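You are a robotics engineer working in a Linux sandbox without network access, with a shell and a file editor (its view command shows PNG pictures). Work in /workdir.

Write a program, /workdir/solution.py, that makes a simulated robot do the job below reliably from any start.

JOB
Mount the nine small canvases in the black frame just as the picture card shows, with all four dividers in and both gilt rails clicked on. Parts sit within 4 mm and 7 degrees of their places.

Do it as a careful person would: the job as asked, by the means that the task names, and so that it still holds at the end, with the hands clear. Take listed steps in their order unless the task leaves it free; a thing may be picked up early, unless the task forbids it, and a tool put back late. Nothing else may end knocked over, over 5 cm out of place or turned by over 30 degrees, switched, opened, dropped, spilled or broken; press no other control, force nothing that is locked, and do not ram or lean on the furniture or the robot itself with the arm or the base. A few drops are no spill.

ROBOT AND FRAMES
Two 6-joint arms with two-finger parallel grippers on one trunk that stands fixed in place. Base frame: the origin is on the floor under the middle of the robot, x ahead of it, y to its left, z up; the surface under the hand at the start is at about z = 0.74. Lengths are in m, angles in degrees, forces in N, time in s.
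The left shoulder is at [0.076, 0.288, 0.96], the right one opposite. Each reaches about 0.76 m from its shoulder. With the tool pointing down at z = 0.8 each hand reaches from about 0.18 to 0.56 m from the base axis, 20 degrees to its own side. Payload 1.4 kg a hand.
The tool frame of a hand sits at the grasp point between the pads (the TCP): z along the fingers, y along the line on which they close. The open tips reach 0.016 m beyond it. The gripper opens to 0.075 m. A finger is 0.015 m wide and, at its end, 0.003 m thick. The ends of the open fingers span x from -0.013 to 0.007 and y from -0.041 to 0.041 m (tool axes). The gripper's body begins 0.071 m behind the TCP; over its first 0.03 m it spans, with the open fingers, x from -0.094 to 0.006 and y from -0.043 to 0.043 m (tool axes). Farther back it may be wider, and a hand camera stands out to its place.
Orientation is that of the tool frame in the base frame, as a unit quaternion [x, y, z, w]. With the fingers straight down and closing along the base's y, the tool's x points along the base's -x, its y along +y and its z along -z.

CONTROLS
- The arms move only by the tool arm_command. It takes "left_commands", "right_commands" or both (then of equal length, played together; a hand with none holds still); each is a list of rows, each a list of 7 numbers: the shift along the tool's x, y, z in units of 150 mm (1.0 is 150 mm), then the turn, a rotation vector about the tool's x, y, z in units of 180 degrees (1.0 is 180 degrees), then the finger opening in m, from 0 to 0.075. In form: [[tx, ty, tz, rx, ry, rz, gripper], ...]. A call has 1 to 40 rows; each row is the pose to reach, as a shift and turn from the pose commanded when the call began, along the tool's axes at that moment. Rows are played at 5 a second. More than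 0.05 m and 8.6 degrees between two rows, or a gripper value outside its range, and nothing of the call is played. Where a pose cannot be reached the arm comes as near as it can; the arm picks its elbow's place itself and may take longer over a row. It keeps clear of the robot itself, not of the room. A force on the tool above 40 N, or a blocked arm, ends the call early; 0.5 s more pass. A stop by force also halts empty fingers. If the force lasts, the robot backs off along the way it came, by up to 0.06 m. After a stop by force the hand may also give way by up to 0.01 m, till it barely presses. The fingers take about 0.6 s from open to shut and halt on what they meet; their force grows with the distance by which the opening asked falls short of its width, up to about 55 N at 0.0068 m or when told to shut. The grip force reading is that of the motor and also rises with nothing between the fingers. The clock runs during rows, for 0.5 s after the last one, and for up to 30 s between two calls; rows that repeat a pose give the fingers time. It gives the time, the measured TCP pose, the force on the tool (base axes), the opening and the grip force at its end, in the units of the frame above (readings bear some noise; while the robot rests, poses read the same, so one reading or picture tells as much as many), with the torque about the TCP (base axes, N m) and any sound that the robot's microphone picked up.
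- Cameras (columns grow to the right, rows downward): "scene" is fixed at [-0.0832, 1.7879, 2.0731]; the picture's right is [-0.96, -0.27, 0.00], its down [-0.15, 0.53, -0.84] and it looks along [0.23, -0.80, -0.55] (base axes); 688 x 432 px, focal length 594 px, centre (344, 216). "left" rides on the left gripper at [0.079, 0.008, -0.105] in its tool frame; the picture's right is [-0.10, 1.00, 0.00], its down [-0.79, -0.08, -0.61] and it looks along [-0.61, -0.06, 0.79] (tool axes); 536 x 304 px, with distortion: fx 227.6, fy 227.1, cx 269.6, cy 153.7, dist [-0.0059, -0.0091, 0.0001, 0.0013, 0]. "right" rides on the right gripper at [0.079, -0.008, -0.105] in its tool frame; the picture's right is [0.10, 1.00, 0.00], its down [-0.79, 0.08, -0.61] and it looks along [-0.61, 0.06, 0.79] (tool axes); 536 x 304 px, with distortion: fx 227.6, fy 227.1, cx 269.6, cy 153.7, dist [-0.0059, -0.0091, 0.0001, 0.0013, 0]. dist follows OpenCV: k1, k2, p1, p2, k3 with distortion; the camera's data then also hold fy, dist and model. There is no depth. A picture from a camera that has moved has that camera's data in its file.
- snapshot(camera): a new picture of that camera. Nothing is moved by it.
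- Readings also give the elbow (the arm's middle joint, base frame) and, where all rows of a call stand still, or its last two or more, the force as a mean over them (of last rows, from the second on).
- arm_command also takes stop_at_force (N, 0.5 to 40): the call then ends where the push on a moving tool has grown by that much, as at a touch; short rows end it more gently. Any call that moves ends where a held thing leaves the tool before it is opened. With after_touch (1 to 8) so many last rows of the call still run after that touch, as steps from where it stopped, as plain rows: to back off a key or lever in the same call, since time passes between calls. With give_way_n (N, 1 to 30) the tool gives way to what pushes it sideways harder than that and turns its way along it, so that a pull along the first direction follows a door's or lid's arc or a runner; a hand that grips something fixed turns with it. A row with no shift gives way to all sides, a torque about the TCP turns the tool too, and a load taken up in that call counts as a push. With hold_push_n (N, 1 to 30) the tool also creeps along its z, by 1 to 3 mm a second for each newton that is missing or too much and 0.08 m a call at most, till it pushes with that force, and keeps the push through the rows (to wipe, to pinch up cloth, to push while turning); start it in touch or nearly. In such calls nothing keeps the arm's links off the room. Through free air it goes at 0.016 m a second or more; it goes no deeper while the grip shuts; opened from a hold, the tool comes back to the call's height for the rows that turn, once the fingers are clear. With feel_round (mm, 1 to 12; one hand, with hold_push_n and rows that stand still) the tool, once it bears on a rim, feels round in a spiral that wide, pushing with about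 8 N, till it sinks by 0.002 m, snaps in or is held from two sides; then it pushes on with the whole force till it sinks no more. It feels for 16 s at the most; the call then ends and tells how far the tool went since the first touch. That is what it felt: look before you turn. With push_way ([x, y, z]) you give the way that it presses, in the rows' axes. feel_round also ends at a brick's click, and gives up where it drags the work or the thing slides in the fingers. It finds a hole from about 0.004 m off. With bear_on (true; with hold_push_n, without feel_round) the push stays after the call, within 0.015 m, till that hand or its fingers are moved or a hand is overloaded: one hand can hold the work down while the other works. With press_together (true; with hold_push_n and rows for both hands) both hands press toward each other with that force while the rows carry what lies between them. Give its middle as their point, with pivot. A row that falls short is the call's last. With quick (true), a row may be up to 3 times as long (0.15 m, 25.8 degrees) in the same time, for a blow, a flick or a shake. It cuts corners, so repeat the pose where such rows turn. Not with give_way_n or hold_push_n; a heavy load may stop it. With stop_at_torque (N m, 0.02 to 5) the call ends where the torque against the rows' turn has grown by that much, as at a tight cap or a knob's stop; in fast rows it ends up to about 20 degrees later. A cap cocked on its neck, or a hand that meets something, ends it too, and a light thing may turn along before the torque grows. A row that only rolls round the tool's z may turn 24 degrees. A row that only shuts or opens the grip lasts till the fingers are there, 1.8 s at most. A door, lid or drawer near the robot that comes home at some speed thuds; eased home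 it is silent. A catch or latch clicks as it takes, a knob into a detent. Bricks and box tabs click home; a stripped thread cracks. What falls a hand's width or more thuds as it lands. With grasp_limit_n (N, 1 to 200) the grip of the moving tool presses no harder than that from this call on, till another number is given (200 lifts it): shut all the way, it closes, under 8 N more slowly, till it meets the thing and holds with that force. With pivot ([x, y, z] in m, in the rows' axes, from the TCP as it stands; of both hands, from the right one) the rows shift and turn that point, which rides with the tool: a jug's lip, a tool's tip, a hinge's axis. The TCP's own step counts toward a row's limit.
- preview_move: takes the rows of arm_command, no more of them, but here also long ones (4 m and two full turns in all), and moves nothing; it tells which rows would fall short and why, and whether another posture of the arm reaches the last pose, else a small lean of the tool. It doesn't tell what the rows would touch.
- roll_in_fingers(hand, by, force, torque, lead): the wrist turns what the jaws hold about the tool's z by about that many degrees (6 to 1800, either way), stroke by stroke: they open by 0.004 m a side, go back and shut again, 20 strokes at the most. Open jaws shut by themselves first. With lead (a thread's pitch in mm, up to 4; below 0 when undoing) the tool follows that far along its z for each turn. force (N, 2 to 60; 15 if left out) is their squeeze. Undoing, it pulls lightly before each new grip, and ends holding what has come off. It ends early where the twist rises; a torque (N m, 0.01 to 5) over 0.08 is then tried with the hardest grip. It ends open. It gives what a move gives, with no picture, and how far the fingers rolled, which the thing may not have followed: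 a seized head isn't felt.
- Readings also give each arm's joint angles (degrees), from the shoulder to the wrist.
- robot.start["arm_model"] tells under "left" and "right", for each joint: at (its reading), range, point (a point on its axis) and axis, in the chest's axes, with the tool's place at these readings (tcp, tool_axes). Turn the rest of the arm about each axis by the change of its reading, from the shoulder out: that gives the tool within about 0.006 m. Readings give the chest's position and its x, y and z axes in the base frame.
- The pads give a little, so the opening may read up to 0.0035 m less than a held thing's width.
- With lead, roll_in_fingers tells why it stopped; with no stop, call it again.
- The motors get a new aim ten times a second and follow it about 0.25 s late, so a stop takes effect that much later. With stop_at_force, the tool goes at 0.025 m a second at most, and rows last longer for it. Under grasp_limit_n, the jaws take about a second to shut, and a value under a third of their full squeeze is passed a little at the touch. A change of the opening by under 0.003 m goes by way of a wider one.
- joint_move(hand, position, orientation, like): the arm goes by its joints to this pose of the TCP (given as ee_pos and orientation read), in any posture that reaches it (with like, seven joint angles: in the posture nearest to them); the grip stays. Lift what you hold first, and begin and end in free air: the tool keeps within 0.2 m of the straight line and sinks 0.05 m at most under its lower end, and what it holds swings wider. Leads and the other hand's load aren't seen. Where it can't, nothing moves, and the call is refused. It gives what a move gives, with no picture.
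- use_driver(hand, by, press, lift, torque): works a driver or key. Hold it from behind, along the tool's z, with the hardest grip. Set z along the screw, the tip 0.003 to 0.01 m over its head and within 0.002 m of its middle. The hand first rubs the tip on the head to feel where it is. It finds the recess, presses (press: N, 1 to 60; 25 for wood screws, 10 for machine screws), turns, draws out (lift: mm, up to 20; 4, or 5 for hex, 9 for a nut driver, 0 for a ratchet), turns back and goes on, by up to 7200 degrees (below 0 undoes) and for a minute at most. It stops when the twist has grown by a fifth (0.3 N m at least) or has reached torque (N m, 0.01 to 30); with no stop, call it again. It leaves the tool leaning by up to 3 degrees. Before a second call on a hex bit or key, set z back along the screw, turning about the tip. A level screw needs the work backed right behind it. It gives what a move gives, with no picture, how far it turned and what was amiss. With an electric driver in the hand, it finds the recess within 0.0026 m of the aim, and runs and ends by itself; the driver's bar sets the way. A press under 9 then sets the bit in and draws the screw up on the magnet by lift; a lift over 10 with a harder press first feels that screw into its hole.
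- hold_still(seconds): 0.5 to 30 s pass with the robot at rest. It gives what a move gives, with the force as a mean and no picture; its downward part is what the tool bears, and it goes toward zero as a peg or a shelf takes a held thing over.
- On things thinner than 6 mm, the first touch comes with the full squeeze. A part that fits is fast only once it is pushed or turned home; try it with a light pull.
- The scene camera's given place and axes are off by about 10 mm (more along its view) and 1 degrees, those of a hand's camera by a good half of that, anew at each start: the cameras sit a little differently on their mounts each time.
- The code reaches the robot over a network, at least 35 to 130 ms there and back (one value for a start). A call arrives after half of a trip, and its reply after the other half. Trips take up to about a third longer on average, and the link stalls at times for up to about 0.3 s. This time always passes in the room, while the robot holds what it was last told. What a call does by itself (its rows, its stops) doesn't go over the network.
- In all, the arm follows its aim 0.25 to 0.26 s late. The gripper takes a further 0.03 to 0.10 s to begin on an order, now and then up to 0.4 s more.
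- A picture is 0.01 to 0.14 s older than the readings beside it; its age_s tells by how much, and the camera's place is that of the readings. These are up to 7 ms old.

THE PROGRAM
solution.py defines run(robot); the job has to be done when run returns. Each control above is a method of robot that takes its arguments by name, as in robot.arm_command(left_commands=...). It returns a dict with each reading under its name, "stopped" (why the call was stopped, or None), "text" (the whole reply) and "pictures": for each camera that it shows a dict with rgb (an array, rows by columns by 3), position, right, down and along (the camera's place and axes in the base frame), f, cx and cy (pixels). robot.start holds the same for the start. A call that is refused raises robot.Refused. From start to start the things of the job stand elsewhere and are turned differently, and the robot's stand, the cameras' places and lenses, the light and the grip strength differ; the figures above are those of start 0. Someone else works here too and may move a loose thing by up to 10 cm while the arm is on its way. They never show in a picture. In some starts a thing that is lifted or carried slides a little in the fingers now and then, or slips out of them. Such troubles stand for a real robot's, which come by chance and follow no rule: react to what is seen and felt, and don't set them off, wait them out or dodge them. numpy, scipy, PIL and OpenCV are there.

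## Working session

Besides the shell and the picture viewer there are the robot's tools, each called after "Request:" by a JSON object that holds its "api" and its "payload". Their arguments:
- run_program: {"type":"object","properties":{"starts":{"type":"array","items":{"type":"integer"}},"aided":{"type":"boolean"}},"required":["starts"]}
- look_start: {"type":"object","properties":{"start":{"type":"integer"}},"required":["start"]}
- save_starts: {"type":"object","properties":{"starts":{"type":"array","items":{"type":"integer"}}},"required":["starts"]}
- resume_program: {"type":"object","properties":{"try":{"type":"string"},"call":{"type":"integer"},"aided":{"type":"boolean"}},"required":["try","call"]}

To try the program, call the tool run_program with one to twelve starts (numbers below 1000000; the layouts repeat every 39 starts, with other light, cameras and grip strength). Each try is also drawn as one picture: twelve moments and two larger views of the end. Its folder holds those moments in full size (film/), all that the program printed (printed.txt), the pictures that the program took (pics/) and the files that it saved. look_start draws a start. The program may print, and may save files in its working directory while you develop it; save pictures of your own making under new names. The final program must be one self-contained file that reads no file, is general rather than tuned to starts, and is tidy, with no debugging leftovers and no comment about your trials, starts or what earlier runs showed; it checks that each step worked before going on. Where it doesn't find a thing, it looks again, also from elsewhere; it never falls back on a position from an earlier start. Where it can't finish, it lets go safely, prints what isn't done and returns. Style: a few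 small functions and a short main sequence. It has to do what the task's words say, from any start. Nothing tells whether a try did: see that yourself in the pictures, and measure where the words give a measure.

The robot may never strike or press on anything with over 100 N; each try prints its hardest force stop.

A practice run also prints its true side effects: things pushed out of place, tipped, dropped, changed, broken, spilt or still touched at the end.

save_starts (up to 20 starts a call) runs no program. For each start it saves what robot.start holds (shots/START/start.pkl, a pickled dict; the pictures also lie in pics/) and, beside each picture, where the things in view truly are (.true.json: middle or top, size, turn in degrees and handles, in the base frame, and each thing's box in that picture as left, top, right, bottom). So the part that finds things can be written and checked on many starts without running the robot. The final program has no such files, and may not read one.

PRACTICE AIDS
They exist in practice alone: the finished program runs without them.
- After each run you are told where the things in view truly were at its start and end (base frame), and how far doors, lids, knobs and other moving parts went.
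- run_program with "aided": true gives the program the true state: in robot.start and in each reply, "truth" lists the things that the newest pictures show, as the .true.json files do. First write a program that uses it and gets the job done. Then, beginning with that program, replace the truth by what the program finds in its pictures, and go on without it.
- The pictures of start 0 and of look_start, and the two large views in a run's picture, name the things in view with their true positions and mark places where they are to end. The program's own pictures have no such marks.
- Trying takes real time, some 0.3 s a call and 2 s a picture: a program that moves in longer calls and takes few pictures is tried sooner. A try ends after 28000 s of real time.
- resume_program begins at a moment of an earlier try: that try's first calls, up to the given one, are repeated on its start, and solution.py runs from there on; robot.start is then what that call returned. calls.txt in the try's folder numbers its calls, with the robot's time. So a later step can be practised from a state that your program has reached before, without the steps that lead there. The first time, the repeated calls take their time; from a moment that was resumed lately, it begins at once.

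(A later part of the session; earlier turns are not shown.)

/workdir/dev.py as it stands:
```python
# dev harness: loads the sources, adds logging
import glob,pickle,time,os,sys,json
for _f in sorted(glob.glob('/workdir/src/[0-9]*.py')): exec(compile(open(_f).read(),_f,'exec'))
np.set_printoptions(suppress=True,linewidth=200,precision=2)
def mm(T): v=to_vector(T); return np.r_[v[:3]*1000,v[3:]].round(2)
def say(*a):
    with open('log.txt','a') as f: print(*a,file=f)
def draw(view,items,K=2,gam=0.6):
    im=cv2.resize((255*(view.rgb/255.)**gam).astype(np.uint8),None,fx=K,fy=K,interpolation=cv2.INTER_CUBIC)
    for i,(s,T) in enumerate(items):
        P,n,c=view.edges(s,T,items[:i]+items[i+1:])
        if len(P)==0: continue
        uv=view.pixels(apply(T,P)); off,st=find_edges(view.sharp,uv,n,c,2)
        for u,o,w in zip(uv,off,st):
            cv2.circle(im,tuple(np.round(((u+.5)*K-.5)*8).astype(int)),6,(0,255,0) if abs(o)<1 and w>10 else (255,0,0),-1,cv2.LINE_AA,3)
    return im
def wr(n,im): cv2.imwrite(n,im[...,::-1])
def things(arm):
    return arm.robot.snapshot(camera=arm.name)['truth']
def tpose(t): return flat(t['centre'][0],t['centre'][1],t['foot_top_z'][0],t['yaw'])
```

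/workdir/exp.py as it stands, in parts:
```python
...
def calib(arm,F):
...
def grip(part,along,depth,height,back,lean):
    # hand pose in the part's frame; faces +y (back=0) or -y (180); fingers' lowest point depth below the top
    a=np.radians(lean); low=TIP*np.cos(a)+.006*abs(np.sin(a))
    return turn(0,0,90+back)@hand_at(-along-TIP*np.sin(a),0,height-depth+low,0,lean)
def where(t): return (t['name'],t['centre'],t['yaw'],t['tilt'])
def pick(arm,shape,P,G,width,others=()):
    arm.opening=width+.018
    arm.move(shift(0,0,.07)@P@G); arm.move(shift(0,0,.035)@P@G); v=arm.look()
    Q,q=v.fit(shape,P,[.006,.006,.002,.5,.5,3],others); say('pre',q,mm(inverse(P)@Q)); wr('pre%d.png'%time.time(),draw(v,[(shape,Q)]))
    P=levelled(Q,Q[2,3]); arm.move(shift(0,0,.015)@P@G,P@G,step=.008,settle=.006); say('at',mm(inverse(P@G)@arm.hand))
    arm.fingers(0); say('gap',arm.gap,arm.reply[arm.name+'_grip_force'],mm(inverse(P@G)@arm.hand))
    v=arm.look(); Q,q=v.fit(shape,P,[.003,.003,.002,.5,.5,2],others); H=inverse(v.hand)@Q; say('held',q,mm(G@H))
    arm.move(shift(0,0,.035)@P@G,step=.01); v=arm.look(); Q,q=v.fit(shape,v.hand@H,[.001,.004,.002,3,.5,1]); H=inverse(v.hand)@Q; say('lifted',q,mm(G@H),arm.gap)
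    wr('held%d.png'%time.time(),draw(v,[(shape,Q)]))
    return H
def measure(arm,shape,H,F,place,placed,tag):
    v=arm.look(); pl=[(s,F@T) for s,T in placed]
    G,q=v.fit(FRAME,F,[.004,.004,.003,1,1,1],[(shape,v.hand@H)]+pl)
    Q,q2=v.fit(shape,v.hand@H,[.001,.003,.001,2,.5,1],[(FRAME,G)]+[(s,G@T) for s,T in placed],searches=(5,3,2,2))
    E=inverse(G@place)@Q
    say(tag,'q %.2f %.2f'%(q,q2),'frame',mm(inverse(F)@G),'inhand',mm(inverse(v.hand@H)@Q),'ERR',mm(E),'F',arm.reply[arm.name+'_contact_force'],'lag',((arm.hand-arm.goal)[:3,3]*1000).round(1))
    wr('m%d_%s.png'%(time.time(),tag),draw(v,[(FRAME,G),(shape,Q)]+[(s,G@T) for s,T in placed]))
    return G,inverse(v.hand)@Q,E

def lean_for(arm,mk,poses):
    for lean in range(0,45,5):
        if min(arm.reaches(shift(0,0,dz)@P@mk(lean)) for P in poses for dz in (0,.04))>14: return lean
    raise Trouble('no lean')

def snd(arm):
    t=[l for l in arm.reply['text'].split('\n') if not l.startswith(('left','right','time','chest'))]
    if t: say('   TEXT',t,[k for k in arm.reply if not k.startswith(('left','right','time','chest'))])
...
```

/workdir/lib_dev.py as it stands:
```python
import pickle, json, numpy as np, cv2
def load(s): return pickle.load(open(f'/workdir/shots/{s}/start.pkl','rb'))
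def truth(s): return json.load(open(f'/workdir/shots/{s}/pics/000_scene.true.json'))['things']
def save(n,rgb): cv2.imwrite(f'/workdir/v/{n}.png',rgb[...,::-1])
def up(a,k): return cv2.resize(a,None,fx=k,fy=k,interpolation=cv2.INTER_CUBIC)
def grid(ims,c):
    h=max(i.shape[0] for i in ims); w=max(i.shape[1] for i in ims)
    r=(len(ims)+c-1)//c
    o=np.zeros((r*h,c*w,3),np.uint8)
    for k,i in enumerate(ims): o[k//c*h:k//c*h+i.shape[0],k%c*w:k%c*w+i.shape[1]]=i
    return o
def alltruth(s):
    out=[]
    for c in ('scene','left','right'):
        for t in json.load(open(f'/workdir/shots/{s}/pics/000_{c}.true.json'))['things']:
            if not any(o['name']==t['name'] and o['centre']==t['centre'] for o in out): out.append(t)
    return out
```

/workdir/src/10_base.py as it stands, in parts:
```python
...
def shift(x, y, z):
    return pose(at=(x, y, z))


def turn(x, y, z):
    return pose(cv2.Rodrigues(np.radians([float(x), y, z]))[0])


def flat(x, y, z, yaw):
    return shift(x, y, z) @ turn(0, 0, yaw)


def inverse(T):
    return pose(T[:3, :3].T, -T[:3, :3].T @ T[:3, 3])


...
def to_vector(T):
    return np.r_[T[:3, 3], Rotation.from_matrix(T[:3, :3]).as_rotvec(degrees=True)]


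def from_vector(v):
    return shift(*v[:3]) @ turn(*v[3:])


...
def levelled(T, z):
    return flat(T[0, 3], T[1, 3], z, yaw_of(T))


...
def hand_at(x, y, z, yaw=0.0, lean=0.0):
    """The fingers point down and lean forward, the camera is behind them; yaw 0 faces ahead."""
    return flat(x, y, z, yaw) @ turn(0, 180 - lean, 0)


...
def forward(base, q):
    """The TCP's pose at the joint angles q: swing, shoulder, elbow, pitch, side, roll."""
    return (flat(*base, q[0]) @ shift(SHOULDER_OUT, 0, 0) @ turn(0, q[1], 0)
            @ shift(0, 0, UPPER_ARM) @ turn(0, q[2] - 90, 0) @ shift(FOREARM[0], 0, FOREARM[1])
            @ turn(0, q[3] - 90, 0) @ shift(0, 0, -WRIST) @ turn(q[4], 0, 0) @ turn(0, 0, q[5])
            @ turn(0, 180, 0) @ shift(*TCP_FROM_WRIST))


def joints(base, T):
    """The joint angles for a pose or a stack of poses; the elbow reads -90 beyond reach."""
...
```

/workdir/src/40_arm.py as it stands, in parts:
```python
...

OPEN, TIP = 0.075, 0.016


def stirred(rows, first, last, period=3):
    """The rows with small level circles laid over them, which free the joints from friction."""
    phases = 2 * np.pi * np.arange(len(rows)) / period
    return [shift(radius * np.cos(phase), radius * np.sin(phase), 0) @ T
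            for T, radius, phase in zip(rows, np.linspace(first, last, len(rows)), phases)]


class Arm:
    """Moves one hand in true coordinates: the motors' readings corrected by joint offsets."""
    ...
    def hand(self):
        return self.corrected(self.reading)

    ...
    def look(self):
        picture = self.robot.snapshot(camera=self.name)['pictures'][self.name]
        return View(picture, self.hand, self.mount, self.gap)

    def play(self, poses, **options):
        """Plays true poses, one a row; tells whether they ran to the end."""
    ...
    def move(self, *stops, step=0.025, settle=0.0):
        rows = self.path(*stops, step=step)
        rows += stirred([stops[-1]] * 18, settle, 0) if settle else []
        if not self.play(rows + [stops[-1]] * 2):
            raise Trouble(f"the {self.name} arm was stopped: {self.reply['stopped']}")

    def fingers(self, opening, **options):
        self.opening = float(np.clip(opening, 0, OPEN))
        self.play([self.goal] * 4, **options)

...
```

```bash
cd /workdir && for d in $(ls -d runs/* | tail -2); do grep -v calib $d/log.txt | sed -E 's/frame \[[^]]*\] //; s/ +/ /g'; echo; done
```

```text
== short divider lean 0
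pre 0.8554251293386088 [ 3.56 -7.46 -4.46 0.52 -0.46 -0.38]
at [ 0.03 0.17 0.56 -0.28 0.13 -0.26]
gap 0.0126 57.1 [ 0.1 -0.34 0.55 -0.05 0.12 -0.26]
held 0.7384615384615385 [ 0. -1.37 1.82 0.43 0.02 -0.9 ]
lifted 0.8706542456314416 [ 0.28 0.54 1.42 3.21 0.07 -0.77] 0.0126
high q 0.92 0.91 inhand [ 0.04 0.73 -0.44 1.08 0.02 -0.02] ERR [-2.01 3.77 41.79 1.44 0.52 0.3 ] F [-2.0, 3.1, 0.2] lag [ 0.8 -0. 2.3]
hover q 0.83 0.70 inhand [-0. -0.62 -0.13 -0.58 0.05 -0.13] ERR [ 0.71 -0.78 14.45 -0.09 -0.06 -0.42] F [0.7, -0.9, -0.3] lag [ 0.2 0.4 -0.6]
hover q 0.84 0.87 inhand [ 0.04 -0.56 -0.68 -0.54 0.17 -0.05] ERR [-1.32 -0.78 13.22 -0.75 0.23 0.13] F [-1.9, 2.4, 0.0] lag [-0.7 0.9 -0.8]
hover q 0.85 0.80 inhand [ 0.02 -0.12 -0.85 -0.51 0.1 -0.01] ERR [ 0.42 -1. 13.25 -0.77 0.08 0.06] F [1.2, -0.8, 0.3] lag [-0.3 -0.5 -0.8]
down q 0.81 0.85 inhand [ 0.05 0.06 -0.14 0.47 0.1 -0.03] ERR [ 2.89 2.37 4.08 0.6 -0.56 0.13] F [0.1, -0.9, 1.6] lag [ 2.1 -2.9 8.6]
down q 0.80 0.85 inhand [ 0.02 0.04 -0.1 0.6 0.12 0.03] ERR [ 2.89 2.42 4.16 0.64 -0.74 0.08] F [-0.8, 0.0, 2.2] lag [ 2. -2.9 8.6]
down q 0.81 0.85 inhand [ 0.05 0.07 -0.09 0.61 0.13 0.01] ERR [ 2.17 1.89 4.16 0.68 -0.89 0.28] F [-0.9, 1.4, 2.7] lag [ 1.2 -2.3 8.4]
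 check 0 0.50 [-0.1 0.15 -1.49 -0. 0.01 0.08]
== short divider lean 0
pre 0.8254725179634479 [ 2.11 -8.23 -4.72 0.6 0.22 -0.19]
at [ 0.73 0.64 0.49 0.09 0.15 -0.3 ]
gap 0.0126 57.5 [ 0.52 0.37 0.4 -0.02 0.15 -0.19]
held 0.8795439580304248 [ 1.11 -0.24 0.39 0.92 -0.03 -1.53]
lifted 0.8524590163934426 [ 1.42 0.83 1.11 2.96 -0.04 -1.59] 0.0126
high q 0.90 0.98 inhand [-0.67 0.86 -0.24 1.28 -0.01 0.48] ERR [-2.99 5.83 41.27 1.69 -0.4 0.71] F [-1.5, 1.3, 0.3] lag [1.3 0.6 0.7]
hover q 0.90 0.87 inhand [-0.34 -0.48 0.82 -0.05 -0. 0.18] ERR [-0.99 -0.55 14.12 0.03 0.28 -0.11] F [0.8, -0.5, -0.4] lag [ 0.3 1.6 -1.4]
hover q 0.89 0.88 inhand [-0.1 -0.23 0.84 0.37 0.09 0.04] ERR [-1.52 1.11 15.39 0.42 0.29 -0.15] F [-0.2, -0.6, 0.3] lag [ 0.7 1.2 -0.7]
hover q 0.89 0.83 inhand [ 0.06 0.12 0.25 0.47 0.12 -0.05] ERR [-0.26 -0.2 14.38 0.22 0.26 -0.29] F [1.1, 0.1, -1.1] lag [-0.1 1.2 -0.8]
down q 0.87 0.81 inhand [-0.11 -0.25 -0.15 1.07 -0. 0.15] ERR [ 0.49 1.98 -1.5 1.36 -0.17 0.05] F [-1.4, 0.7, 1.3] lag [ 1.7 -0.7 3.3]
 check 0 0.48 [-0.28 0.02 -0.8 0.11 -0. 0.06]
 check 1 0.97 [ 0.61 0.36 -3.1 1.4 2.49 0.37]
== long divider lean 0
pre 0.9634216015845269 [ 3.22 0.12 -4.23 0.29 -0.32 0.2 ]
at [-0.1 0.1 -0.01 -0. -0.05 -0.02]
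gap 0.0126 56.8 [-0.11 0.11 -0.01 -0.12 -0.04 -0.02]
held 0.654673911867415 [ 0.42 -0.23 -0.33 0.03 -0.12 -1.11]
lifted 0.6552397875423123 [ 0.42 -0.13 -0.34 0.09 -0.12 -1.09] 0.0126
high q 0.92 0.75 inhand [-0.22 -2.94 0.07 -0.15 -0.02 0.15] ERR [ 0.16 -3.34 40.31 -0.22 -0.11 0.72] F [4.5, -2.1, 0.0] lag [-0.3 0.8 0.1]
hover q 0.87 0.77 inhand [-0.02 -2.63 0.02 0.61 -0.02 0.15] ERR [-0.02 -2.99 9.32 0.44 -0.23 0.32] F [1.6, -1.0, -1.0] lag [-0.3 0.9 -1.1]
hover q 0.88 0.77 inhand [-0.02 -0.94 0.07 0.7 -0.01 0.02] ERR [ 0.33 -1.01 9.99 1.01 -0.02 -0.04] F [-2.5, 1.4, -1.1] lag [-0.4 0.7 -0.4]
hover q 0.85 1.00 inhand [-0.06 -1.72 0.08 0.37 -0.02 0.02] ERR [ 0.83 -2.38 7.99 0.45 -0.25 0.03] F [1.8, -0.7, -0.5] lag [-0.8 0.4 -2. ]
down q 0.82 1.00 inhand [ 0.03 -0.64 0.19 -0.16 -0.01 -0.05] ERR [-1.63 0.96 3.8 0.08 0.47 -0.08] F [0.1, 0.2, 3.0] lag [ 1.3 -1.1 8. ]
down q 0.82 1.00 inhand [ 0.05 -0.65 0.2 -0.12 -0.01 -0.07] ERR [-3.29 0.97 3.77 0.08 0.67 -0.01] F [-2.0, 2.0, 1.4] lag [ 2.7 -1. 8. ]
down q 0.82 1.00 inhand [ 0.07 -0.69 0.19 -0.13 -0.01 -0.08] ERR [-4.77 0.92 3.81 -0.04 1. -0.11] F [-0.4, -0.1, 2.0] lag [ 3.7 -1.3 8.1]
 check 0 0.36 [ 2.23 0.49 0.5 2.88 -0.12 -1. ]
 check 1 0.90 [ 2.06 2.89 -8.1 -0.25 1.24 -0.05]
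 check 2 0.37 [-2.55 -0.33 1.47 0.86 0.17 0.41]
== long divider lean 0
pre 0.9639171762882333 [ 2.77 -0.94 -4.57 0.17 -0.35 0.1 ]
at [-0.12 0.44 0.52 -0.09 0.26 -0.01]
gap 0.0126 57.2 [-0.1 0.74 0.52 -0.08 0.26 -0.01]
held 0.6547092196358059 [ 0.53 -0.04 0.44 0.35 -0.08 -1.18]
lifted 0.6546605409326066 [ 0.55 -0.26 0.5 0.59 -0.08 -1.18] 0.0126
high q 0.92 0.75 inhand [-0.15 -3.2 0.04 -0.25 -0.02 0.09] ERR [-0.3 -2.45 40.44 -0.39 0.3 0.82] F [-8.3, 6.5, 0.6] lag [-0.5 0.7 0.5]
hover q 0.80 0.76 inhand [-0.23 -3.03 0.01 0.2 -0.01 0.26] ERR [-0.44 -3.33 10.37 0.25 -0.58 0.22] F [-0.4, 0.2, -0.8] lag [-0.1 -0.2 0.3]
hover q 0.90 0.89 inhand [-0.06 -1.8 0.07 0.12 -0.02 0.05] ERR [-0.34 -1.03 10.02 0.26 -0.05 0.18] F [-1.5, 0.5, 0.3] lag [-0.1 -0.7 -0.2]
hover q 0.89 0.89 inhand [ 0.06 0.06 0.03 0.01 -0.02 -0.04] ERR [ 0.31 0.21 8.96 -0.07 0.08 0.15] F [0.4, -1.2, -0.5] lag [-0.2 0.1 -0.7]
down q 0.89 1.00 inhand [ 0.01 0.17 -0.02 0.53 -0.01 0. ] ERR [-1.83 0.92 3.69 0.79 0.53 -0.02] F [-2.0, 2.1, 3.3] lag [ 1.5 -0.7 8. ]
down q 0.88 1.00 inhand [ 0.04 0.19 -0.04 0.63 -0.01 -0.04] ERR [-2.62 1.13 3.51 0.69 0.8 -0.2 ] F [-2.4, 1.8, 3.3] lag [ 2.2 -1.1 7.8]
down q 0.85 1.00 inhand [ 0.09 0.26 -0.05 0.57 -0. -0.08] ERR [-3.26 1.49 3.61 0.79 0.96 -0.2 ] F [2.9, -2.9, 0.8] lag [ 3.3 -0.6 7.9]
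 check 0 0.57 [-1.04 0.46 -0.63 -0.01 -0.01 0.06]
 check 1 0.91 [ 1.94 5.1 -7.7 1.34 1.41 0.39]
 check 2 0.35 [-2.19 -0.32 1.19 0.61 0.31 0.27]
 check 3 0.75 [-2.64 -0.05 3.78 4.67 0.5 0.99]
== gilt rail lean 0
pre 0.8009938696114598 [-0.39 -6.65 -4.54 0. 0.06 -0.7 ]
at [ 1.43 0.21 1.32 -0. 0.05 -0.25]
gap 0.0172 57.2 [ 1.43 -0.09 1.1 0.11 0.16 -0.26]
held 0.677886781513897 [-0.4 1.25 2.01 0.04 0.13 -0.59]
lifted 0.7012987012987013 [ 0.03 1.3 2.05 0.16 0.14 -0.88] 0.0172
high q 0.83 0.79 inhand [-0.19 0.45 -0.34 0.61 0.22 -0.15] ERR [-1.34 2.66 39.4 0.9 -0.91 0.2 ] F [-1.7, 1.6, -1.0] lag [-1.2 0.4 -1.1]
hover q 0.75 0.81 inhand [ 0.3 0.66 -0.1 0.82 0.2 -0.2 ] ERR [ 0.9 -1.27 11.71 1.1 0.27 -0.18] F [0.1, 0.3, -0.5] lag [-0.9 -0.2 -1.1]
hover q 0.75 0.83 inhand [-0.45 0.04 -0.1 0.13 0.18 0.28] ERR [-1.3 -0.12 11.81 0.38 0.56 0.16] F [-0.7, 1.0, -0.6] lag [-0.3 1.2 -0.8]
hover q 0.74 0.83 inhand [ 0.02 0.18 0.19 0.34 0.21 -0.02] ERR [-1.42 -0.94 10.24 0.11 0.32 -0.06] F [-0.7, -0.1, -0.5] lag [-1.1 1.3 -1.5]
down q 0.73 0.82 inhand [ 0.12 -0.4 -0.14 -0.19 0.13 -0.07] ERR [-0.77 2.24 0.62 0.48 0.39 0.2 ] F [-1.2, 0.9, 1.3] lag [2.2 0.1 3.7]
press-10 q 0.69 0.84 inhand [ 0.17 -0.23 -0.03 0.07 0.16 -0.1 ] ERR [-0.55 2.49 1.35 0.88 0.66 0.12] F [-0.2, -0.1, 3.5] lag [ 2.6 -0. 8.2]
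 TEXT ['heard: snap'] ['stopped', 'text', 'heard', 'truth', 'pictures']
press-15 q 0.76 0.89 inhand [ 0.15 -0.17 -0.13 0.56 0.06 -0.05] ERR [-1.12 2.31 -1.58 1.28 0.53 0.09] F [-0.4, 1.1, 4.9] lag [ 2.5 -0. 10.5]
press-20 q 0.76 0.92 inhand [ 0.15 -0.21 -0.12 0.61 0.08 -0.04] ERR [-1.25 2.18 -2.08 1.35 0.59 0.1 ] F [-0.5, 1.0, 7.1] lag [ 2.7 0.1 14.8]
press-30 q 0.77 0.92 inhand [ 0.15 -0.21 -0.14 0.58 0.06 -0.04] ERR [-1.18 2.14 -1.9 1.34 0.73 0.1 ] F [-4.1, 2.7, 12.7] lag [ 2.8 0.1 24. ]
press-40 q 0.77 0.92 inhand [ 0.27 -0.24 -0.07 0.7 0.07 -0.11] ERR [-1.05 2.04 -2.22 1.25 0.73 0.02] F [-3.6, 3.0, 17.1] lag [ 3.1 0.1 33.1]
 check 0 0.57 [-1.06 0.46 -0.65 -0.02 -0.01 0.08]
 check 1 0.93 [ 1.38 0.78 -5.91 3. 1.73 0.86]
 check 2 0.31 [-1.82 0.94 2.21 0.89 0.2 0.39]
 check 3 0.73 [-2.7 0.22 3.58 4.64 0.5 1. ]
 check 4 0.88 [-0.4 -0.52 -0.47 -0.35 -0. 0.01]

== short divider lean 10
pre 0.84136955683274 [-0.19 4.67 -3.75 0.91 0.17 0.05]
at [-0.54 0.07 -0.41 -0.26 -0.31 0.15]
gap 0.0126 49.9 [-0.27 -0.43 -0.55 0.09 -0.21 0.12]
held 0.8315394459667779 [ 0.03 -1.83 0.11 0.18 0.06 0.08]
lifted 0.6850886945283534 [ 0.07 -0.56 -0.2 1.18 0. 0.24] 0.0126
high q 0.94 0.86 inhand [ 0.2 0.73 -0.58 0.32 0.03 -0.03] ERR [-0.67 2.12 40.91 0.24 0.39 -0.22] F [-2.5, 3.6, 0.3] lag [-0.2 0.1 2.1]
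hover q 0.91 0.86 inhand [-0.19 -0.63 0.61 -0.2 -0. 0.03] ERR [ 0.3 -1.55 14.9 -0.32 -0.01 0.02] F [0.1, -1.2, -0.2] lag [-0.6 -0. -0.1]
hover q 0.91 0.91 inhand [-0.1 -0.08 0.43 0.33 0.13 -0. ] ERR [-1.29 -0.86 12.73 -0.1 0.37 -0.01] F [-0.4, 0.7, -0.3] lag [-0.7 1.1 -2.4]
hover q 0.91 0.86 inhand [-0.06 0.15 0.4 0.46 0.04 0.05] ERR [-0.6 -0.38 15.05 0.59 0.3 0.03] F [-1.1, 2.7, -0.1] lag [-0.2 0.5 -0.5]
down q 0.91 0.93 inhand [ 0.1 0.13 0.12 0.33 0.06 -0.04] ERR [ 0.6 3. -1.11 1.12 -0.12 0.23] F [-0.9, 0.5, 1.1] lag [ 1.3 -0.5 2.8]
 check 0 0.99 [ 0.23 -0.01 0.15 0.6 0.02 0.22]
== short divider lean 0
pre 0.8883077758593214 [-1.49 2.06 -4.43 0.64 -0.05 -0.04]
at [ 0.34 0.32 0.65 -0.28 -0.2 -0.05]
gap 0.0126 50.1 [ 0.73 -0.09 0.26 -0.16 0.03 -0.05]
held 0.9131331299240272 [ 0.92 -0.39 -3.36 0.21 -0.42 -0.22]
lifted 0.8046944589578061 [ 1. -0.43 -3.47 0.03 -0.59 -0.26] 0.0126
high q 0.92 0.85 inhand [-0.03 1.17 -0.25 1.38 -0.26 0.18] ERR [-0.53 4.33 42.56 1.11 -0.04 0.36] F [-2.8, 4.1, 0.5] lag [0. 0.2 0.8]
hover q 0.90 0.86 inhand [-0.64 -1.2 -0.5 -2.7 -0.21 0.37] ERR [-0.35 -1.04 14.07 -2.42 -0.15 0.28] F [1.1, -0.7, -0.3] lag [ 0.3 0.2 -0.3]
hover q 0.90 0.83 inhand [-0.08 -0.11 0.07 -0.06 -0.11 0.03] ERR [ 1.32 -1.25 14.97 -0.41 -0.32 -0.23] F [-2.1, 1.6, -0.4] lag [-0.5 -0.8 -0. ]
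hover q 0.90 0.86 inhand [ 0.03 -0.01 0.35 0.37 -0.08 -0.05] ERR [ 0.42 -0.24 14.37 0.22 -0.22 -0.1 ] F [-1.1, 1.3, 0.2] lag [-0.8 -0.3 -0.7]
down q 0.87 0.80 inhand [ 0.14 0.11 0.02 1.21 -0.09 0.01] ERR [ 3.34 2.83 6.79 1.75 -0.78 0.2 ] F [-0.2, 0.9, 2.6] lag [ 2.5 -2.9 10.8]
down q 0.88 0.80 inhand [ 0.29 0.09 0.05 1.28 -0.04 -0.11] ERR [ 3.43 2.52 6.49 1.56 -0.84 0.19] F [-5.6, 6.6, 2.8] lag [ 1.5 -3.6 10.6]
down q 0.87 0.77 inhand [ 0.22 -0. -0.12 1.21 -0.1 -0.04] ERR [ 3.26 2.33 6.15 1.27 -0.98 0.24] F [-1.6, 1.6, 3.1] lag [ 1.8 -3.3 10.8]
 check 0 0.97 [ 0.3 -0.07 0.4 0.66 0.08 0.13]
 check 1 0.45 [-1.69 -0.19 1.36 2.19 -0.04 1.35]
== long divider lean 5
pre 0.9626436781609196 [-0.07 2.39 -2.21 0.18 -0.46 0.36]
at [ 0.83 -0.46 0.66 -0.14 0.02 -0. ]
gap 0.0126 49.9 [ 0.72 -0.46 0.57 -0.14 0.02 -0. ]
held 0.8750734852606529 [ 0.68 0.11 -0.25 0.21 -0.42 -0.32]
lifted 0.9354669136005123 [ 0.42 0.49 0.3 0.77 -0.62 -0.1 ] 0.0126
high q 0.90 1.00 inhand [ 0.22 -0.58 0.45 -0.28 -0.05 -0.18] ERR [-2.51 -2.29 43.09 -0.04 0.6 0.54] F [-6.1, 6.0, -0.6] lag [1.4 1.4 1.4]
hover q 0.88 1.00 inhand [-0.18 0.02 0.03 0.19 -0.19 0.2 ] ERR [ 0.03 -0.09 9.27 0.01 -0.26 0.11] F [1.0, -0.9, 0.4] lag [ 0.3 0.7 -0.4]
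down q 0.90 1.00 inhand [-0.03 -0.02 0.17 0.09 -0.12 0.04] ERR [-1.92 1.09 7.93 0.65 0.18 0.41] F [-4.8, 4.3, 3.3] lag [ 1.4 -0.5 11.9]
down q 0.88 1.00 inhand [ 0.04 0.07 0.19 0.27 -0.07 0.01] ERR [-3.22 1.73 7.95 0.96 0.4 0.36] F [-1.3, 0.9, 3.3] lag [ 2.4 -1.6 11.6]
down q 0.88 1.00 inhand [-0.01 0.14 0.24 0.41 -0.07 0.05] ERR [-5.28 2.27 8.23 1.38 0.86 0.41] F [-1.8, 2.7, 2.5] lag [ 3.7 -2.6 11.5]
 check 0 0.97 [ 0.02 -0.06 0.77 0.26 0.23 -0.04]
 check 1 0.43 [-0.82 0.25 2.43 1.37 0.02 0.99]
 check 2 0.27 [-3.44 0.91 1.82 1.18 0.01 0.21]
== long divider lean 0
pre 0.9808306709265175 [-1.29 0.33 -2.68 0.32 -0.13 0.28]
at [ 0.48 -0.05 0.22 -0.09 -0.04 -0.18]
gap 0.0126 49.6 [ 0.57 -0.16 0.23 -0.09 0.07 -0.07]
held 0.8750303636067583 [ 0.64 0.48 -1.27 0.24 -0.33 -0.27]
lifted 0.952506690479774 [ 0.57 0.58 -1.77 0.09 -0.47 -0.17] 0.0126
high q 0.91 0.93 inhand [ 0.06 -0.4 0.22 -0.75 -0.14 -0.11] ERR [-2.06 0.05 40.96 -0.85 -0.15 0.46] F [0.8, -0.9, 0.3] lag [ 0.4 -0.7 0.2]
hover q 0.84 0.88 inhand [-0.16 -0.51 0.12 -0.02 -0.11 0.15] ERR [-0.66 0.24 10.44 0.33 0.13 0.23] F [0.3, 0.1, -0.6] lag [ 0.2 -0.3 0.2]
hover q 0.82 0.89 inhand [-0.06 0.01 0.1 0.05 -0.14 0.06] ERR [ 0.31 0.01 9.6 0.07 -0.1 0.02] F [0.8, -0.6, 0.1] lag [ 0.1 0.4 -0.4]
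down q 0.83 0.90 inhand [-0.08 0.06 0.03 0.06 -0.12 0.09] ERR [-1.36 1.66 6.47 0.56 -0.01 0.17] F [-0.5, 0.9, 4.0] lag [ 0.5 -1.5 10.3]
down q 0.82 0.90 inhand [-0.05 0.1 0.11 0.19 -0.12 0.09] ERR [-1.31 1.73 6.42 0.66 -0.04 0.24] F [-1.7, 0.5, 3.6] lag [ 0.6 -1.6 10.3]
down q 0.82 0.90 inhand [-0.07 0.15 0.11 0.35 -0.14 0.13] ERR [-1.31 1.85 6.45 0.9 -0.01 0.24] F [-3.3, 4.7, 3.0] lag [ 0.5 -1.6 10. ]
 check 0 0.88 [-0.06 -1.27 0.86 0.11 0.19 -0.12]
 check 1 0.34 [ 0.68 0.24 -1.78 -0.91 0.38 0.49]
 check 2 0.23 [-2.57 0.59 2.58 0.51 -0.05 0.25]
 check 3 0.79 [-1.47 1.27 8.02 1.46 1.19 0.07]
== gilt rail lean 0
pre 0.5004860538955984 [ 8.66 1.36 -0.73 0.09 -0.09 0.84]
at [ 1.09 -0.06 -0.03 -0.11 -0.01 0.07]
gap 0.017 50.3 [ 1.19 -0.05 -0.02 -0.11 0.11 0.07]
held 0.6055214086447122 [-0.19 1.81 -5.3 0.41 -0.42 0.61]
lifted 0.5904369563852417 [-0.09 1.71 -6.98 -0.01 -0.56 0.64] 0.017
high q 0.86 0.69 inhand [ 1.03 0.69 -1.29 5.27 -0.32 -0.15] ERR [ 0.41 4.18 41.2 5.56 -0.42 0.25] F [-2.3, 2.7, -1.2] lag [0.2 0.6 1.2]
hover q 0.79 0.65 inhand [ 0.45 -0.87 -0.33 1.08 0.18 -0.32] ERR [ 0.4 -0.5 12.08 1.8 0.41 -0.53] F [0.6, -0.1, 0.2] lag [-0.2 0.7 -0.6]
hover q 0.74 0.72 inhand [-0.02 0.36 -0.21 0.07 -0.14 0.08] ERR [ 0.12 1.05 12.38 0.75 -0.14 0.18] F [-0.9, 0.9, -0.1] lag [ 0.5 0.5 -0.6]
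hover q 0.72 0.66 inhand [ 0.06 -0. -0.18 -0.09 -0.03 -0.08] ERR [-0.49 0.81 12.27 0.42 0.14 0.09] F [1.1, 0.2, 0.3] lag [ 0.4 0.2 -0.5]
down q 0.74 0.71 inhand [-0.22 -0.04 -0.31 0.15 0.1 0.13] ERR [-1.24 0.51 -3.79 0.51 0.33 0.42] F [-0.4, 1.6, -0.5] lag [-0.4 0.2 0.9]
press-10 q 0.74 0.75 inhand [-0.27 0.16 -0.35 0.11 0.03 0.17] ERR [-1.27 0.75 -6.43 0.4 0.31 0.44] F [-0.3, 0.6, 1.3] lag [0.1 0.2 2.8]
press-15 q 0.74 0.75 inhand [-0.27 0.17 -0.31 -0.06 0.03 0.15] ERR [-1.2 0.82 -6.52 0.22 0.28 0.4 ] F [0.6, 0.2, 1.9] lag [ 0.5 -0. 7.4]
press-20 q 0.75 0.89 inhand [-0.25 0. -0.28 0.16 0.02 0.11] ERR [-1.22 0.61 -7.14 0.46 0.23 0.37] F [0.1, 0.6, 3.9] lag [ 0.9 -0.3 11.8]
press-30 q 0.74 0.89 inhand [ 0.02 -0.24 -0.1 0.63 0.02 -0.2 ] ERR [-0.97 0.04 -9.05 0.74 0.2 0.06] F [0.7, 1.3, 7.9] lag [ 0.5 -0.5 19.5]
press-40 q 0.72 0.89 inhand [ 0.01 -0.22 -0.16 0.68 0.02 -0.19] ERR [-0.76 0.08 -9.19 0.7 0.03 0.09] F [-2.1, 2.2, 10.9] lag [ 0.6 -0.7 29. ]
 check 0 0.90 [ 0.08 -1.31 0.51 0.31 -0. -0.1 ]
 check 1 0.34 [ 0.94 0.18 -2.01 -0.98 0.42 0.43]
 check 2 0.19 [-3.2 -0.04 1.72 0.83 -0.02 0.36]
 check 3 0.78 [-1.78 -2.13 7.96 0.6 1.04 0.92]
 check 4 0.01 [ 2.72 0.01 0.29 0.19 0.07 -0.44]
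```

```bash
cd /workdir && python3 -c "
from lib_dev import *
import glob
a=sorted(glob.glob('runs/012_start11/m*.png')); b=sorted(glob.glob('runs/012_start23/m*.png'))
c=sorted(glob.glob('runs/012_start11/check*.png')); d=sorted(glob.glob('runs/012_start23/check*.png'))
save('a',grid([cv2.imread(f)[:520,100:972,::-1] for f in (a[3],a[15],b[8],b[-7],c[1],d[1])],2))"
```

```text
(no output)
```

View /workdir/v/a.png

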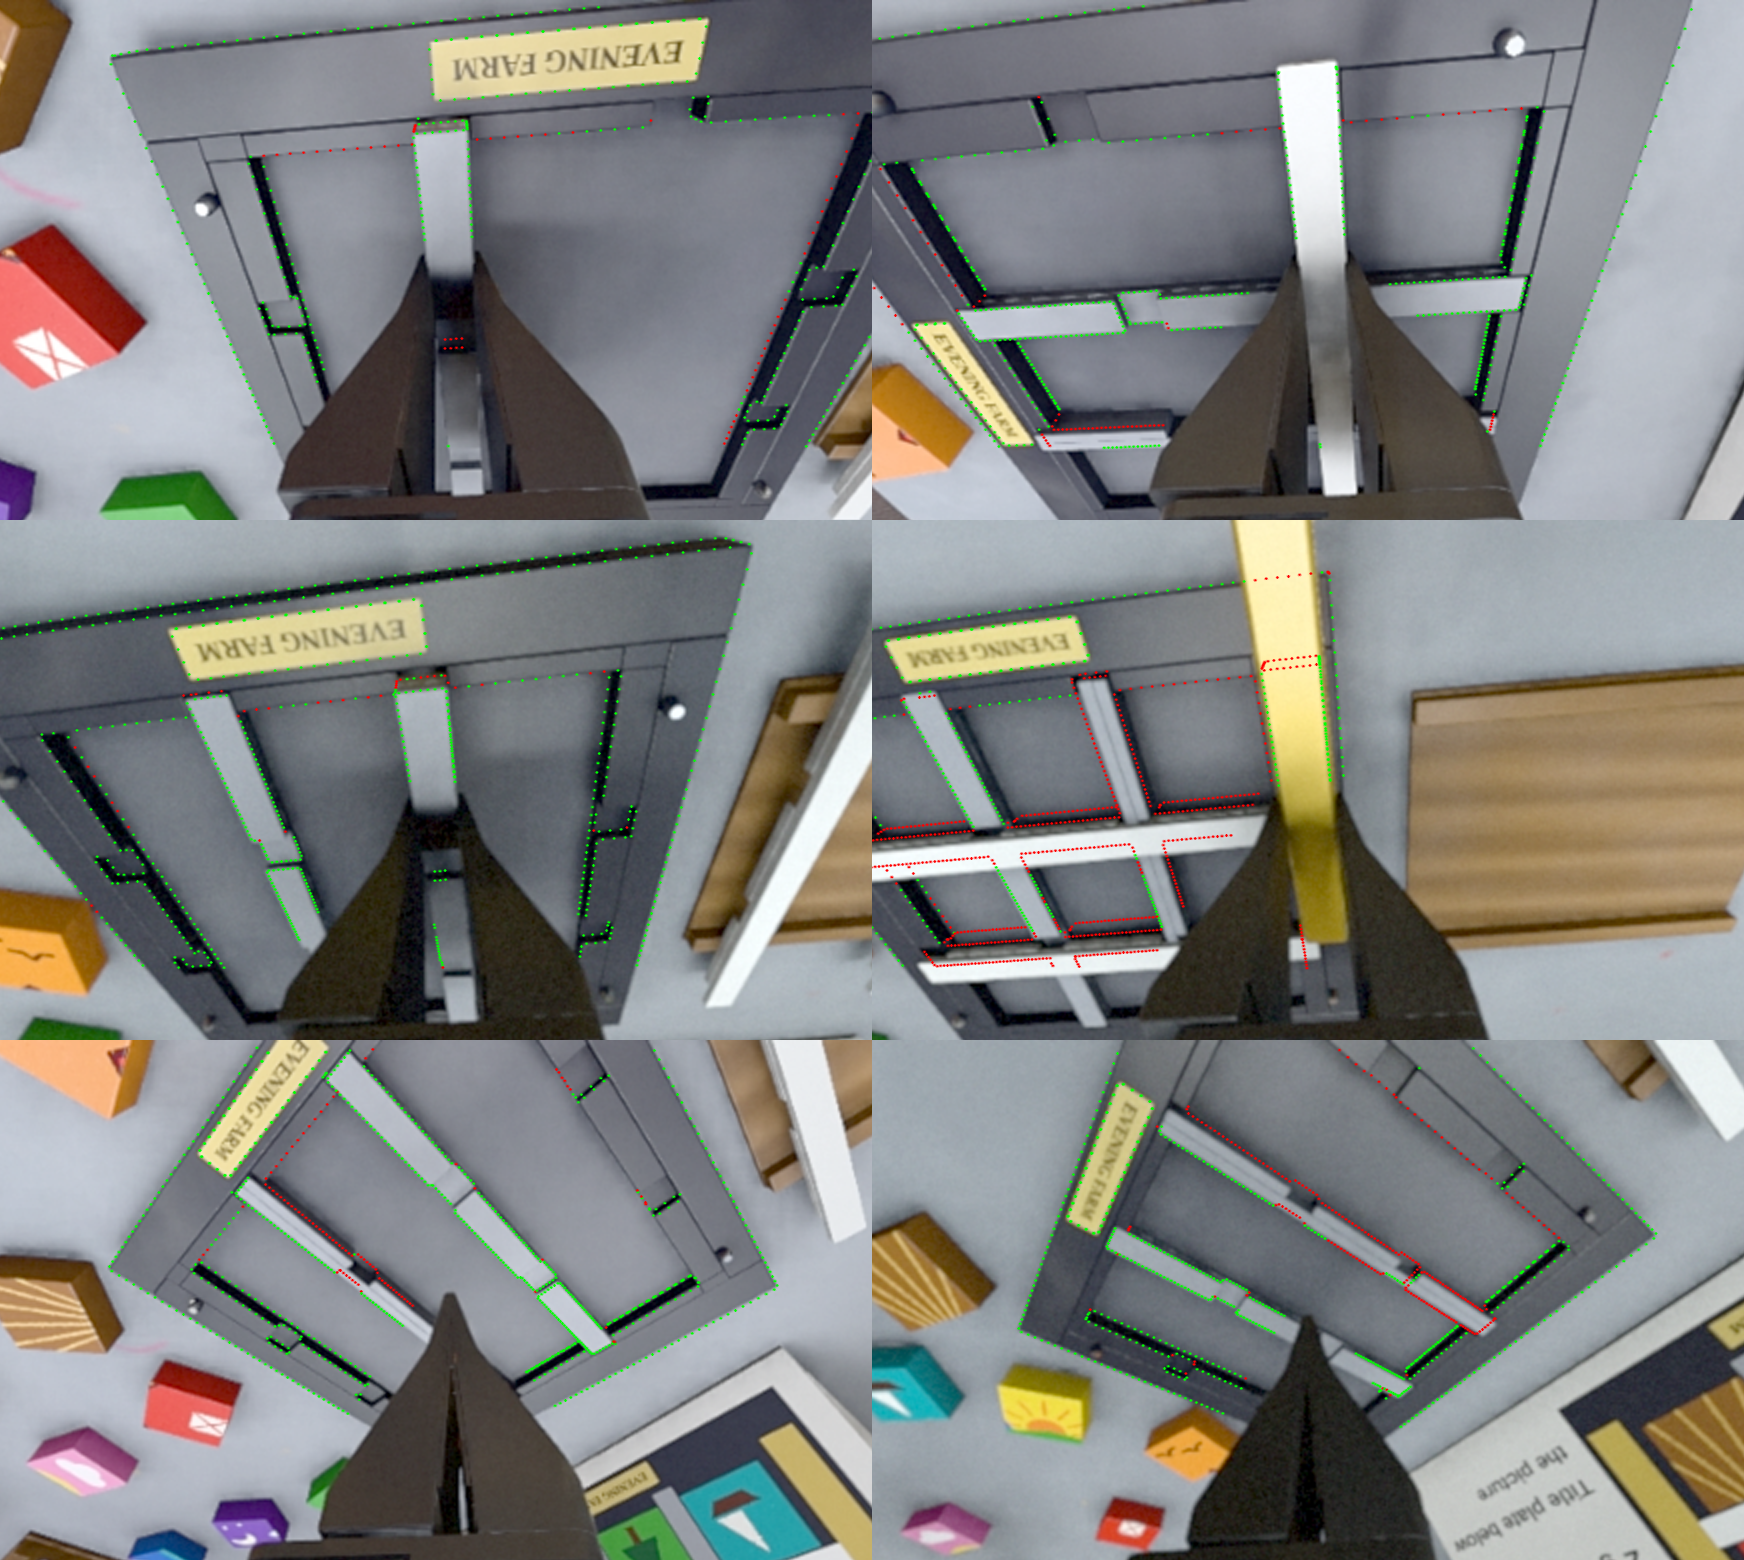

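```bash
cd /workdir && python3 - <<'E'
s=open('src/40_arm.py').read()
s=s.replace('''OPEN, TIP = 0.075, 0.016
''','''OPEN, TIP = 0.075, 0.016
STIFFNESS = np.array([80, 80, 80, 40, 10, 10])
''')
s=s.replace('''    def fingers(''','''    def pressed(self, T):
        """The shift of the aim for each newton that the soft arm is to press straight down."""
        q = joints(self.base, T)
        jacobian = np.array([forward(self.base, q + np.degrees(e))[:3, 3] - T[:3, 3]
                             for e in 1e-4 * np.eye(6)]).T / 1e-4
        return -(jacobian / STIFFNESS) @ jacobian[2]

    def fingers(''')
open('src/40_arm.py','w').write(s)
s=open('exp.py').read()
a=s.index('def pick('); b=s.index('def measure(')
s=s[:a]+'''def pick(arm,shape,P,G,width,others=()):
    arm.opening=width+.018
    arm.move(shift(0,0,.07)@P@G,shift(0,0,.035)@P@G); v=arm.look()
    Q,q=v.fit(shape,P,[.008,.008,.004,.5,.5,3],others); say('pre',q,mm(inverse(P)@Q))
    P=levelled(Q,Q[2,3]); arm.move(shift(0,0,.015)@P@G,P@G,step=.008,settle=.006)
    v=arm.look(); Q,q=v.fit(shape,P,[.003,.003,.002,.3,.3,2],others,searches=(6,4,2,2)); E=G@inverse(v.hand)@Q; say('at',q,mm(E))
    arm.fingers(0); E=E.copy(); e=to_vector(E); H=inverse(G)@from_vector([0,e[1],e[2],e[3],0,0])
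    arm.move(shift(0,0,.035)@P@G,step=.01); v=arm.look(); Q,q=v.fit(shape,v.hand@H,[.001,.002,.0003,.3,.3,1],searches=(5,3,2,2)); say('lifted',q,mm(inverse(v.hand@H)@Q),arm.gap,tz(arm))
    return H
def tz(arm,name='divider'):
    p=arm.hand[:3,3]; t=min((t for t in things(arm) if name in t['name']),key=lambda t:np.linalg.norm(t['centre']-p)); return t['centre'],t['foot_top_z']
'''+s[b:]
s=s.replace("v.fit(shape,v.hand@H,[.001,.003,.001,2,.5,1]","v.fit(shape,v.hand@H,[.001,.002,.0003,.3,.3,1]")
s+='''
def search(arm,T,H,rim,top,low,n,amp,per,stir=0):
    # T: seated part pose
    P=shift(0,0,rim)@T; give=arm.pressed(P@inverse(H)); rows=[]
    for k,(z,g) in enumerate(zip(np.linspace(top,low,n),np.ones(n))):
        w=np.array(amp)*np.sin(2*np.pi*k/np.array(per))*min(1,(n-1-k)/4)
        d=np.array([0,0,z]) if z>0 else give*z/give[2]
        rows.append(shift(*d)@P@flat(w[0]/1000,w[1]/1000,0,w[2])@inverse(H))
    arm.play(stirred(rows,stir,stir*.5) if stir else rows); snd(arm)
    return (arm.hand@H)[2,3]-T[2,3]
'''
open('exp.py','w').write(s)
E
cat > solution.py <<'E'
exec(open('/workdir/exp.py').read())
def run(robot):
    L,R=Arm(robot,'left',1),Arm(robot,'right',-1); tr=robot.start['truth']; rs=np.random.RandomState(0)
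    F=tpose([t for t in tr if 'frame' in t['name']][0])
    R.move(hand_at(.25,-.5,.95,-45))
    F=calib(L,F); placed=[]
    nm,shape,i,place,rim='short divider',SHORT,0,flat(-.033,0,.006,0),.01
    P=tpose(sorted([t for t in things(L) if t['name']==nm] or [t for t in tr if t['name']==nm],key=lambda t:t['centre'][1])[i])
    if P[0,1]<0: P=P@turn(0,0,180)
    mk=lambda l:grip(shape,.056,.007,shape.height,0,l); l=lean_for(L,mk,[P,F@place]); G=mk(l); say('==',nm,'lean',l)
    H0=pick(L,shape,P,G,.014); H=H0
    tgt=lambda dz:F@shift(0,0,dz)@place@inverse(H)
    L.move(tgt(.04)); F,H,E=measure(L,shape,H0,F,place,placed,'high')
    for t in range(6):
      e=rs.randn(3)*[.0007,.0007,.25]
      for v in ('V1','V2','V3','feel'):
        L.move(tgt(rim+.01),tgt(rim+.004),step=.006,settle=.007); F,H,E=measure(L,shape,H0,F,place,placed,'hover')
        T=F@place@flat(e[0],e[1],0,e[2]); 
        if v=='V1': z=search(L,T,H,rim,.002,-.005,40,(3.5,2.5,.6),(5,7,3))
        if v=='V2': z=search(L,T,H,rim,.002,-.005,40,(5.5,3.5,1.),(5,7,3))
        if v=='V3': z=search(L,T,H,rim,.002,-.005,40,(2.5,1,.7),(10,16,4),.005)
        if v=='feel':
            L.move(shift(0,0,rim+.001)@T@inverse(H),settle=.005); L.play([L.goal]*2,hold_push_n=3,feel_round=4); L.aim=L.reading; z=(L.hand@H)[2,3]-T[2,3]; snd(L)
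        z2=search(L,T,H,0,0,-.006,16,(4,2,2),(5,7,4))
        say('RES',v,e*[1000,1000,1],'z %.1f %.1f'%(z*1000,z2*1000),tz(L)[1])
        F,_,E=measure(L,shape,H0,F,place,placed,'down')
E
```

```text
(no output)
```

Request:
{"api": "run_program", "payload": {"starts": [23,11], "aided": true}}

```text
start 23: the program ran to its end; ended at 570 s after 179 calls; force stops 0; side effects: mo short1 is still touched; picture: runs/013_start23/film.png
truly, at the start (base frame, m): floater frame middle [0.388, -0.085, 0.751], turned -90.0 degrees; short divider middle [0.383, 0.218, 0.757], turned -91.0 degrees; long divider middle [0.382, 0.174, 0.757], turned -91.0 degrees; short divider middle [0.381, 0.13, 0.757], turned -91.0 degrees; long divider middle [0.38, 0.086, 0.757], turned -91.0 degrees; moon canvas middle [0.608, -0.274, 0.751], turned 115.0 degrees; cloud canvas middle [0.266, -0.512, 0.751], turned 58.0 degrees; bird canvas middle [0.4, -0.255, 0.751], turned 71.0 degrees; mountain canvas middle [0.47, -0.498, 0.751], turned -155.0 degrees; sun canvas middle [0.298, -0.27, 0.751], turned 18.0 degrees; barn canvas middle [0.406, -0.402, 0.751], turned -173.0 degrees; lake canvas middle [0.213, -0.305, 0.751], turned -142.0 degrees; tree canvas middle [0.513, -0.307, 0.751], turned 153.0 degrees; field canvas middle [0.212, -0.201, 0.751], turned -126.0 degrees; gilt rail middle [0.369, 0.275, 0.747], turned -89.0 degrees; gilt rail middle [0.536, 0.375, 0.747], turned -104.0 degrees
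truly, at the end (base frame, m): floater frame middle [0.386, -0.084, 0.751], turned -90.0 degrees; short divider middle [0.382, 0.218, 0.757], turned -91.0 degrees; long divider middle [0.381, 0.174, 0.757], turned -91.0 degrees; short divider middle [0.374, -0.044, 0.756], turned -89.0 degrees; long divider middle [0.379, 0.086, 0.757], turned -91.0 degrees; moon canvas middle [0.608, -0.274, 0.751], turned 115.0 degrees; cloud canvas middle [0.266, -0.512, 0.751], turned 58.0 degrees; bird canvas middle [0.4, -0.255, 0.751], turned 71.0 degrees; mountain canvas middle [0.47, -0.498, 0.751], turned -155.0 degrees; sun canvas middle [0.298, -0.27, 0.751], turned 18.0 degrees; barn canvas middle [0.406, -0.402, 0.751], turned -173.0 degrees; lake canvas middle [0.213, -0.305, 0.751], turned -142.0 degrees; tree canvas middle [0.513, -0.307, 0.751], turned 153.0 degrees; field canvas middle [0.212, -0.201, 0.751], turned -126.0 degrees; gilt rail middle [0.369, 0.275, 0.747], turned -89.0 degrees; gilt rail middle [0.536, 0.375, 0.747], turned -104.0 degrees

start 11: the program ran to its end; ended at 577 s after 179 calls; force stops 0; side effects: mo short1 is still touched; picture: runs/013_start11/film.png
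truly, at the start (base frame, m): floater frame middle [0.438, 0.015, 0.751], turned -90.0 degrees; short divider middle [0.447, 0.309, 0.757], turned -93.0 degrees; long divider middle [0.445, 0.265, 0.757], turned -93.0 degrees; short divider middle [0.443, 0.221, 0.757], turned -93.0 degrees; long divider middle [0.441, 0.177, 0.757], turned -93.0 degrees; moon canvas middle [0.517, -0.295, 0.751], turned 144.0 degrees; cloud canvas middle [0.374, -0.306, 0.751], turned -20.0 degrees; bird canvas middle [0.261, -0.01, 0.751], turned 101.0 degrees; mountain canvas middle [0.494, -0.414, 0.751], turned 161.0 degrees; sun canvas middle [0.265, -0.295, 0.751], turned 19.0 degrees; barn canvas middle [0.399, -0.179, 0.751], turned 109.0 degrees; lake canvas middle [0.637, -0.338, 0.751], turned -133.0 degrees; tree canvas middle [0.541, -0.186, 0.751], turned 5.0 degrees; field canvas middle [0.305, -0.158, 0.751], turned -48.0 degrees; gilt rail middle [0.393, 0.378, 0.747], turned -89.0 degrees; gilt rail middle [0.523, 0.428, 0.747], turned 87.0 degrees
truly, at the end (base frame, m): floater frame middle [0.438, 0.015, 0.751], turned -90.0 degrees; short divider middle [0.446, 0.309, 0.757], turned -93.0 degrees; long divider middle [0.444, 0.265, 0.757], turned -93.0 degrees; short divider middle [0.43, 0.052, 0.756], turned -90.0 degrees; long divider middle [0.44, 0.177, 0.757], turned -93.0 degrees; moon canvas middle [0.517, -0.295, 0.751], turned 144.0 degrees; cloud canvas middle [0.374, -0.306, 0.751], turned -20.0 degrees; bird canvas middle [0.261, -0.01, 0.751], turned 101.0 degrees; mountain canvas middle [0.494, -0.414, 0.751], turned 161.0 degrees; sun canvas middle [0.265, -0.295, 0.751], turned 19.0 degrees; barn canvas middle [0.399, -0.179, 0.751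], turned 109.0 degrees; lake canvas middle [0.637, -0.338, 0.751], turned -133.0 degrees; tree canvas middle [0.541, -0.186, 0.751], turned 5.0 degrees; field canvas middle [0.305, -0.158, 0.751], turned -48.0 degrees; gilt rail middle [0.523, 0.428, 0.747], turned 87.0 degrees; divider rest middle [0.443, 0.243, 0.746], turned -93.0 degrees
```

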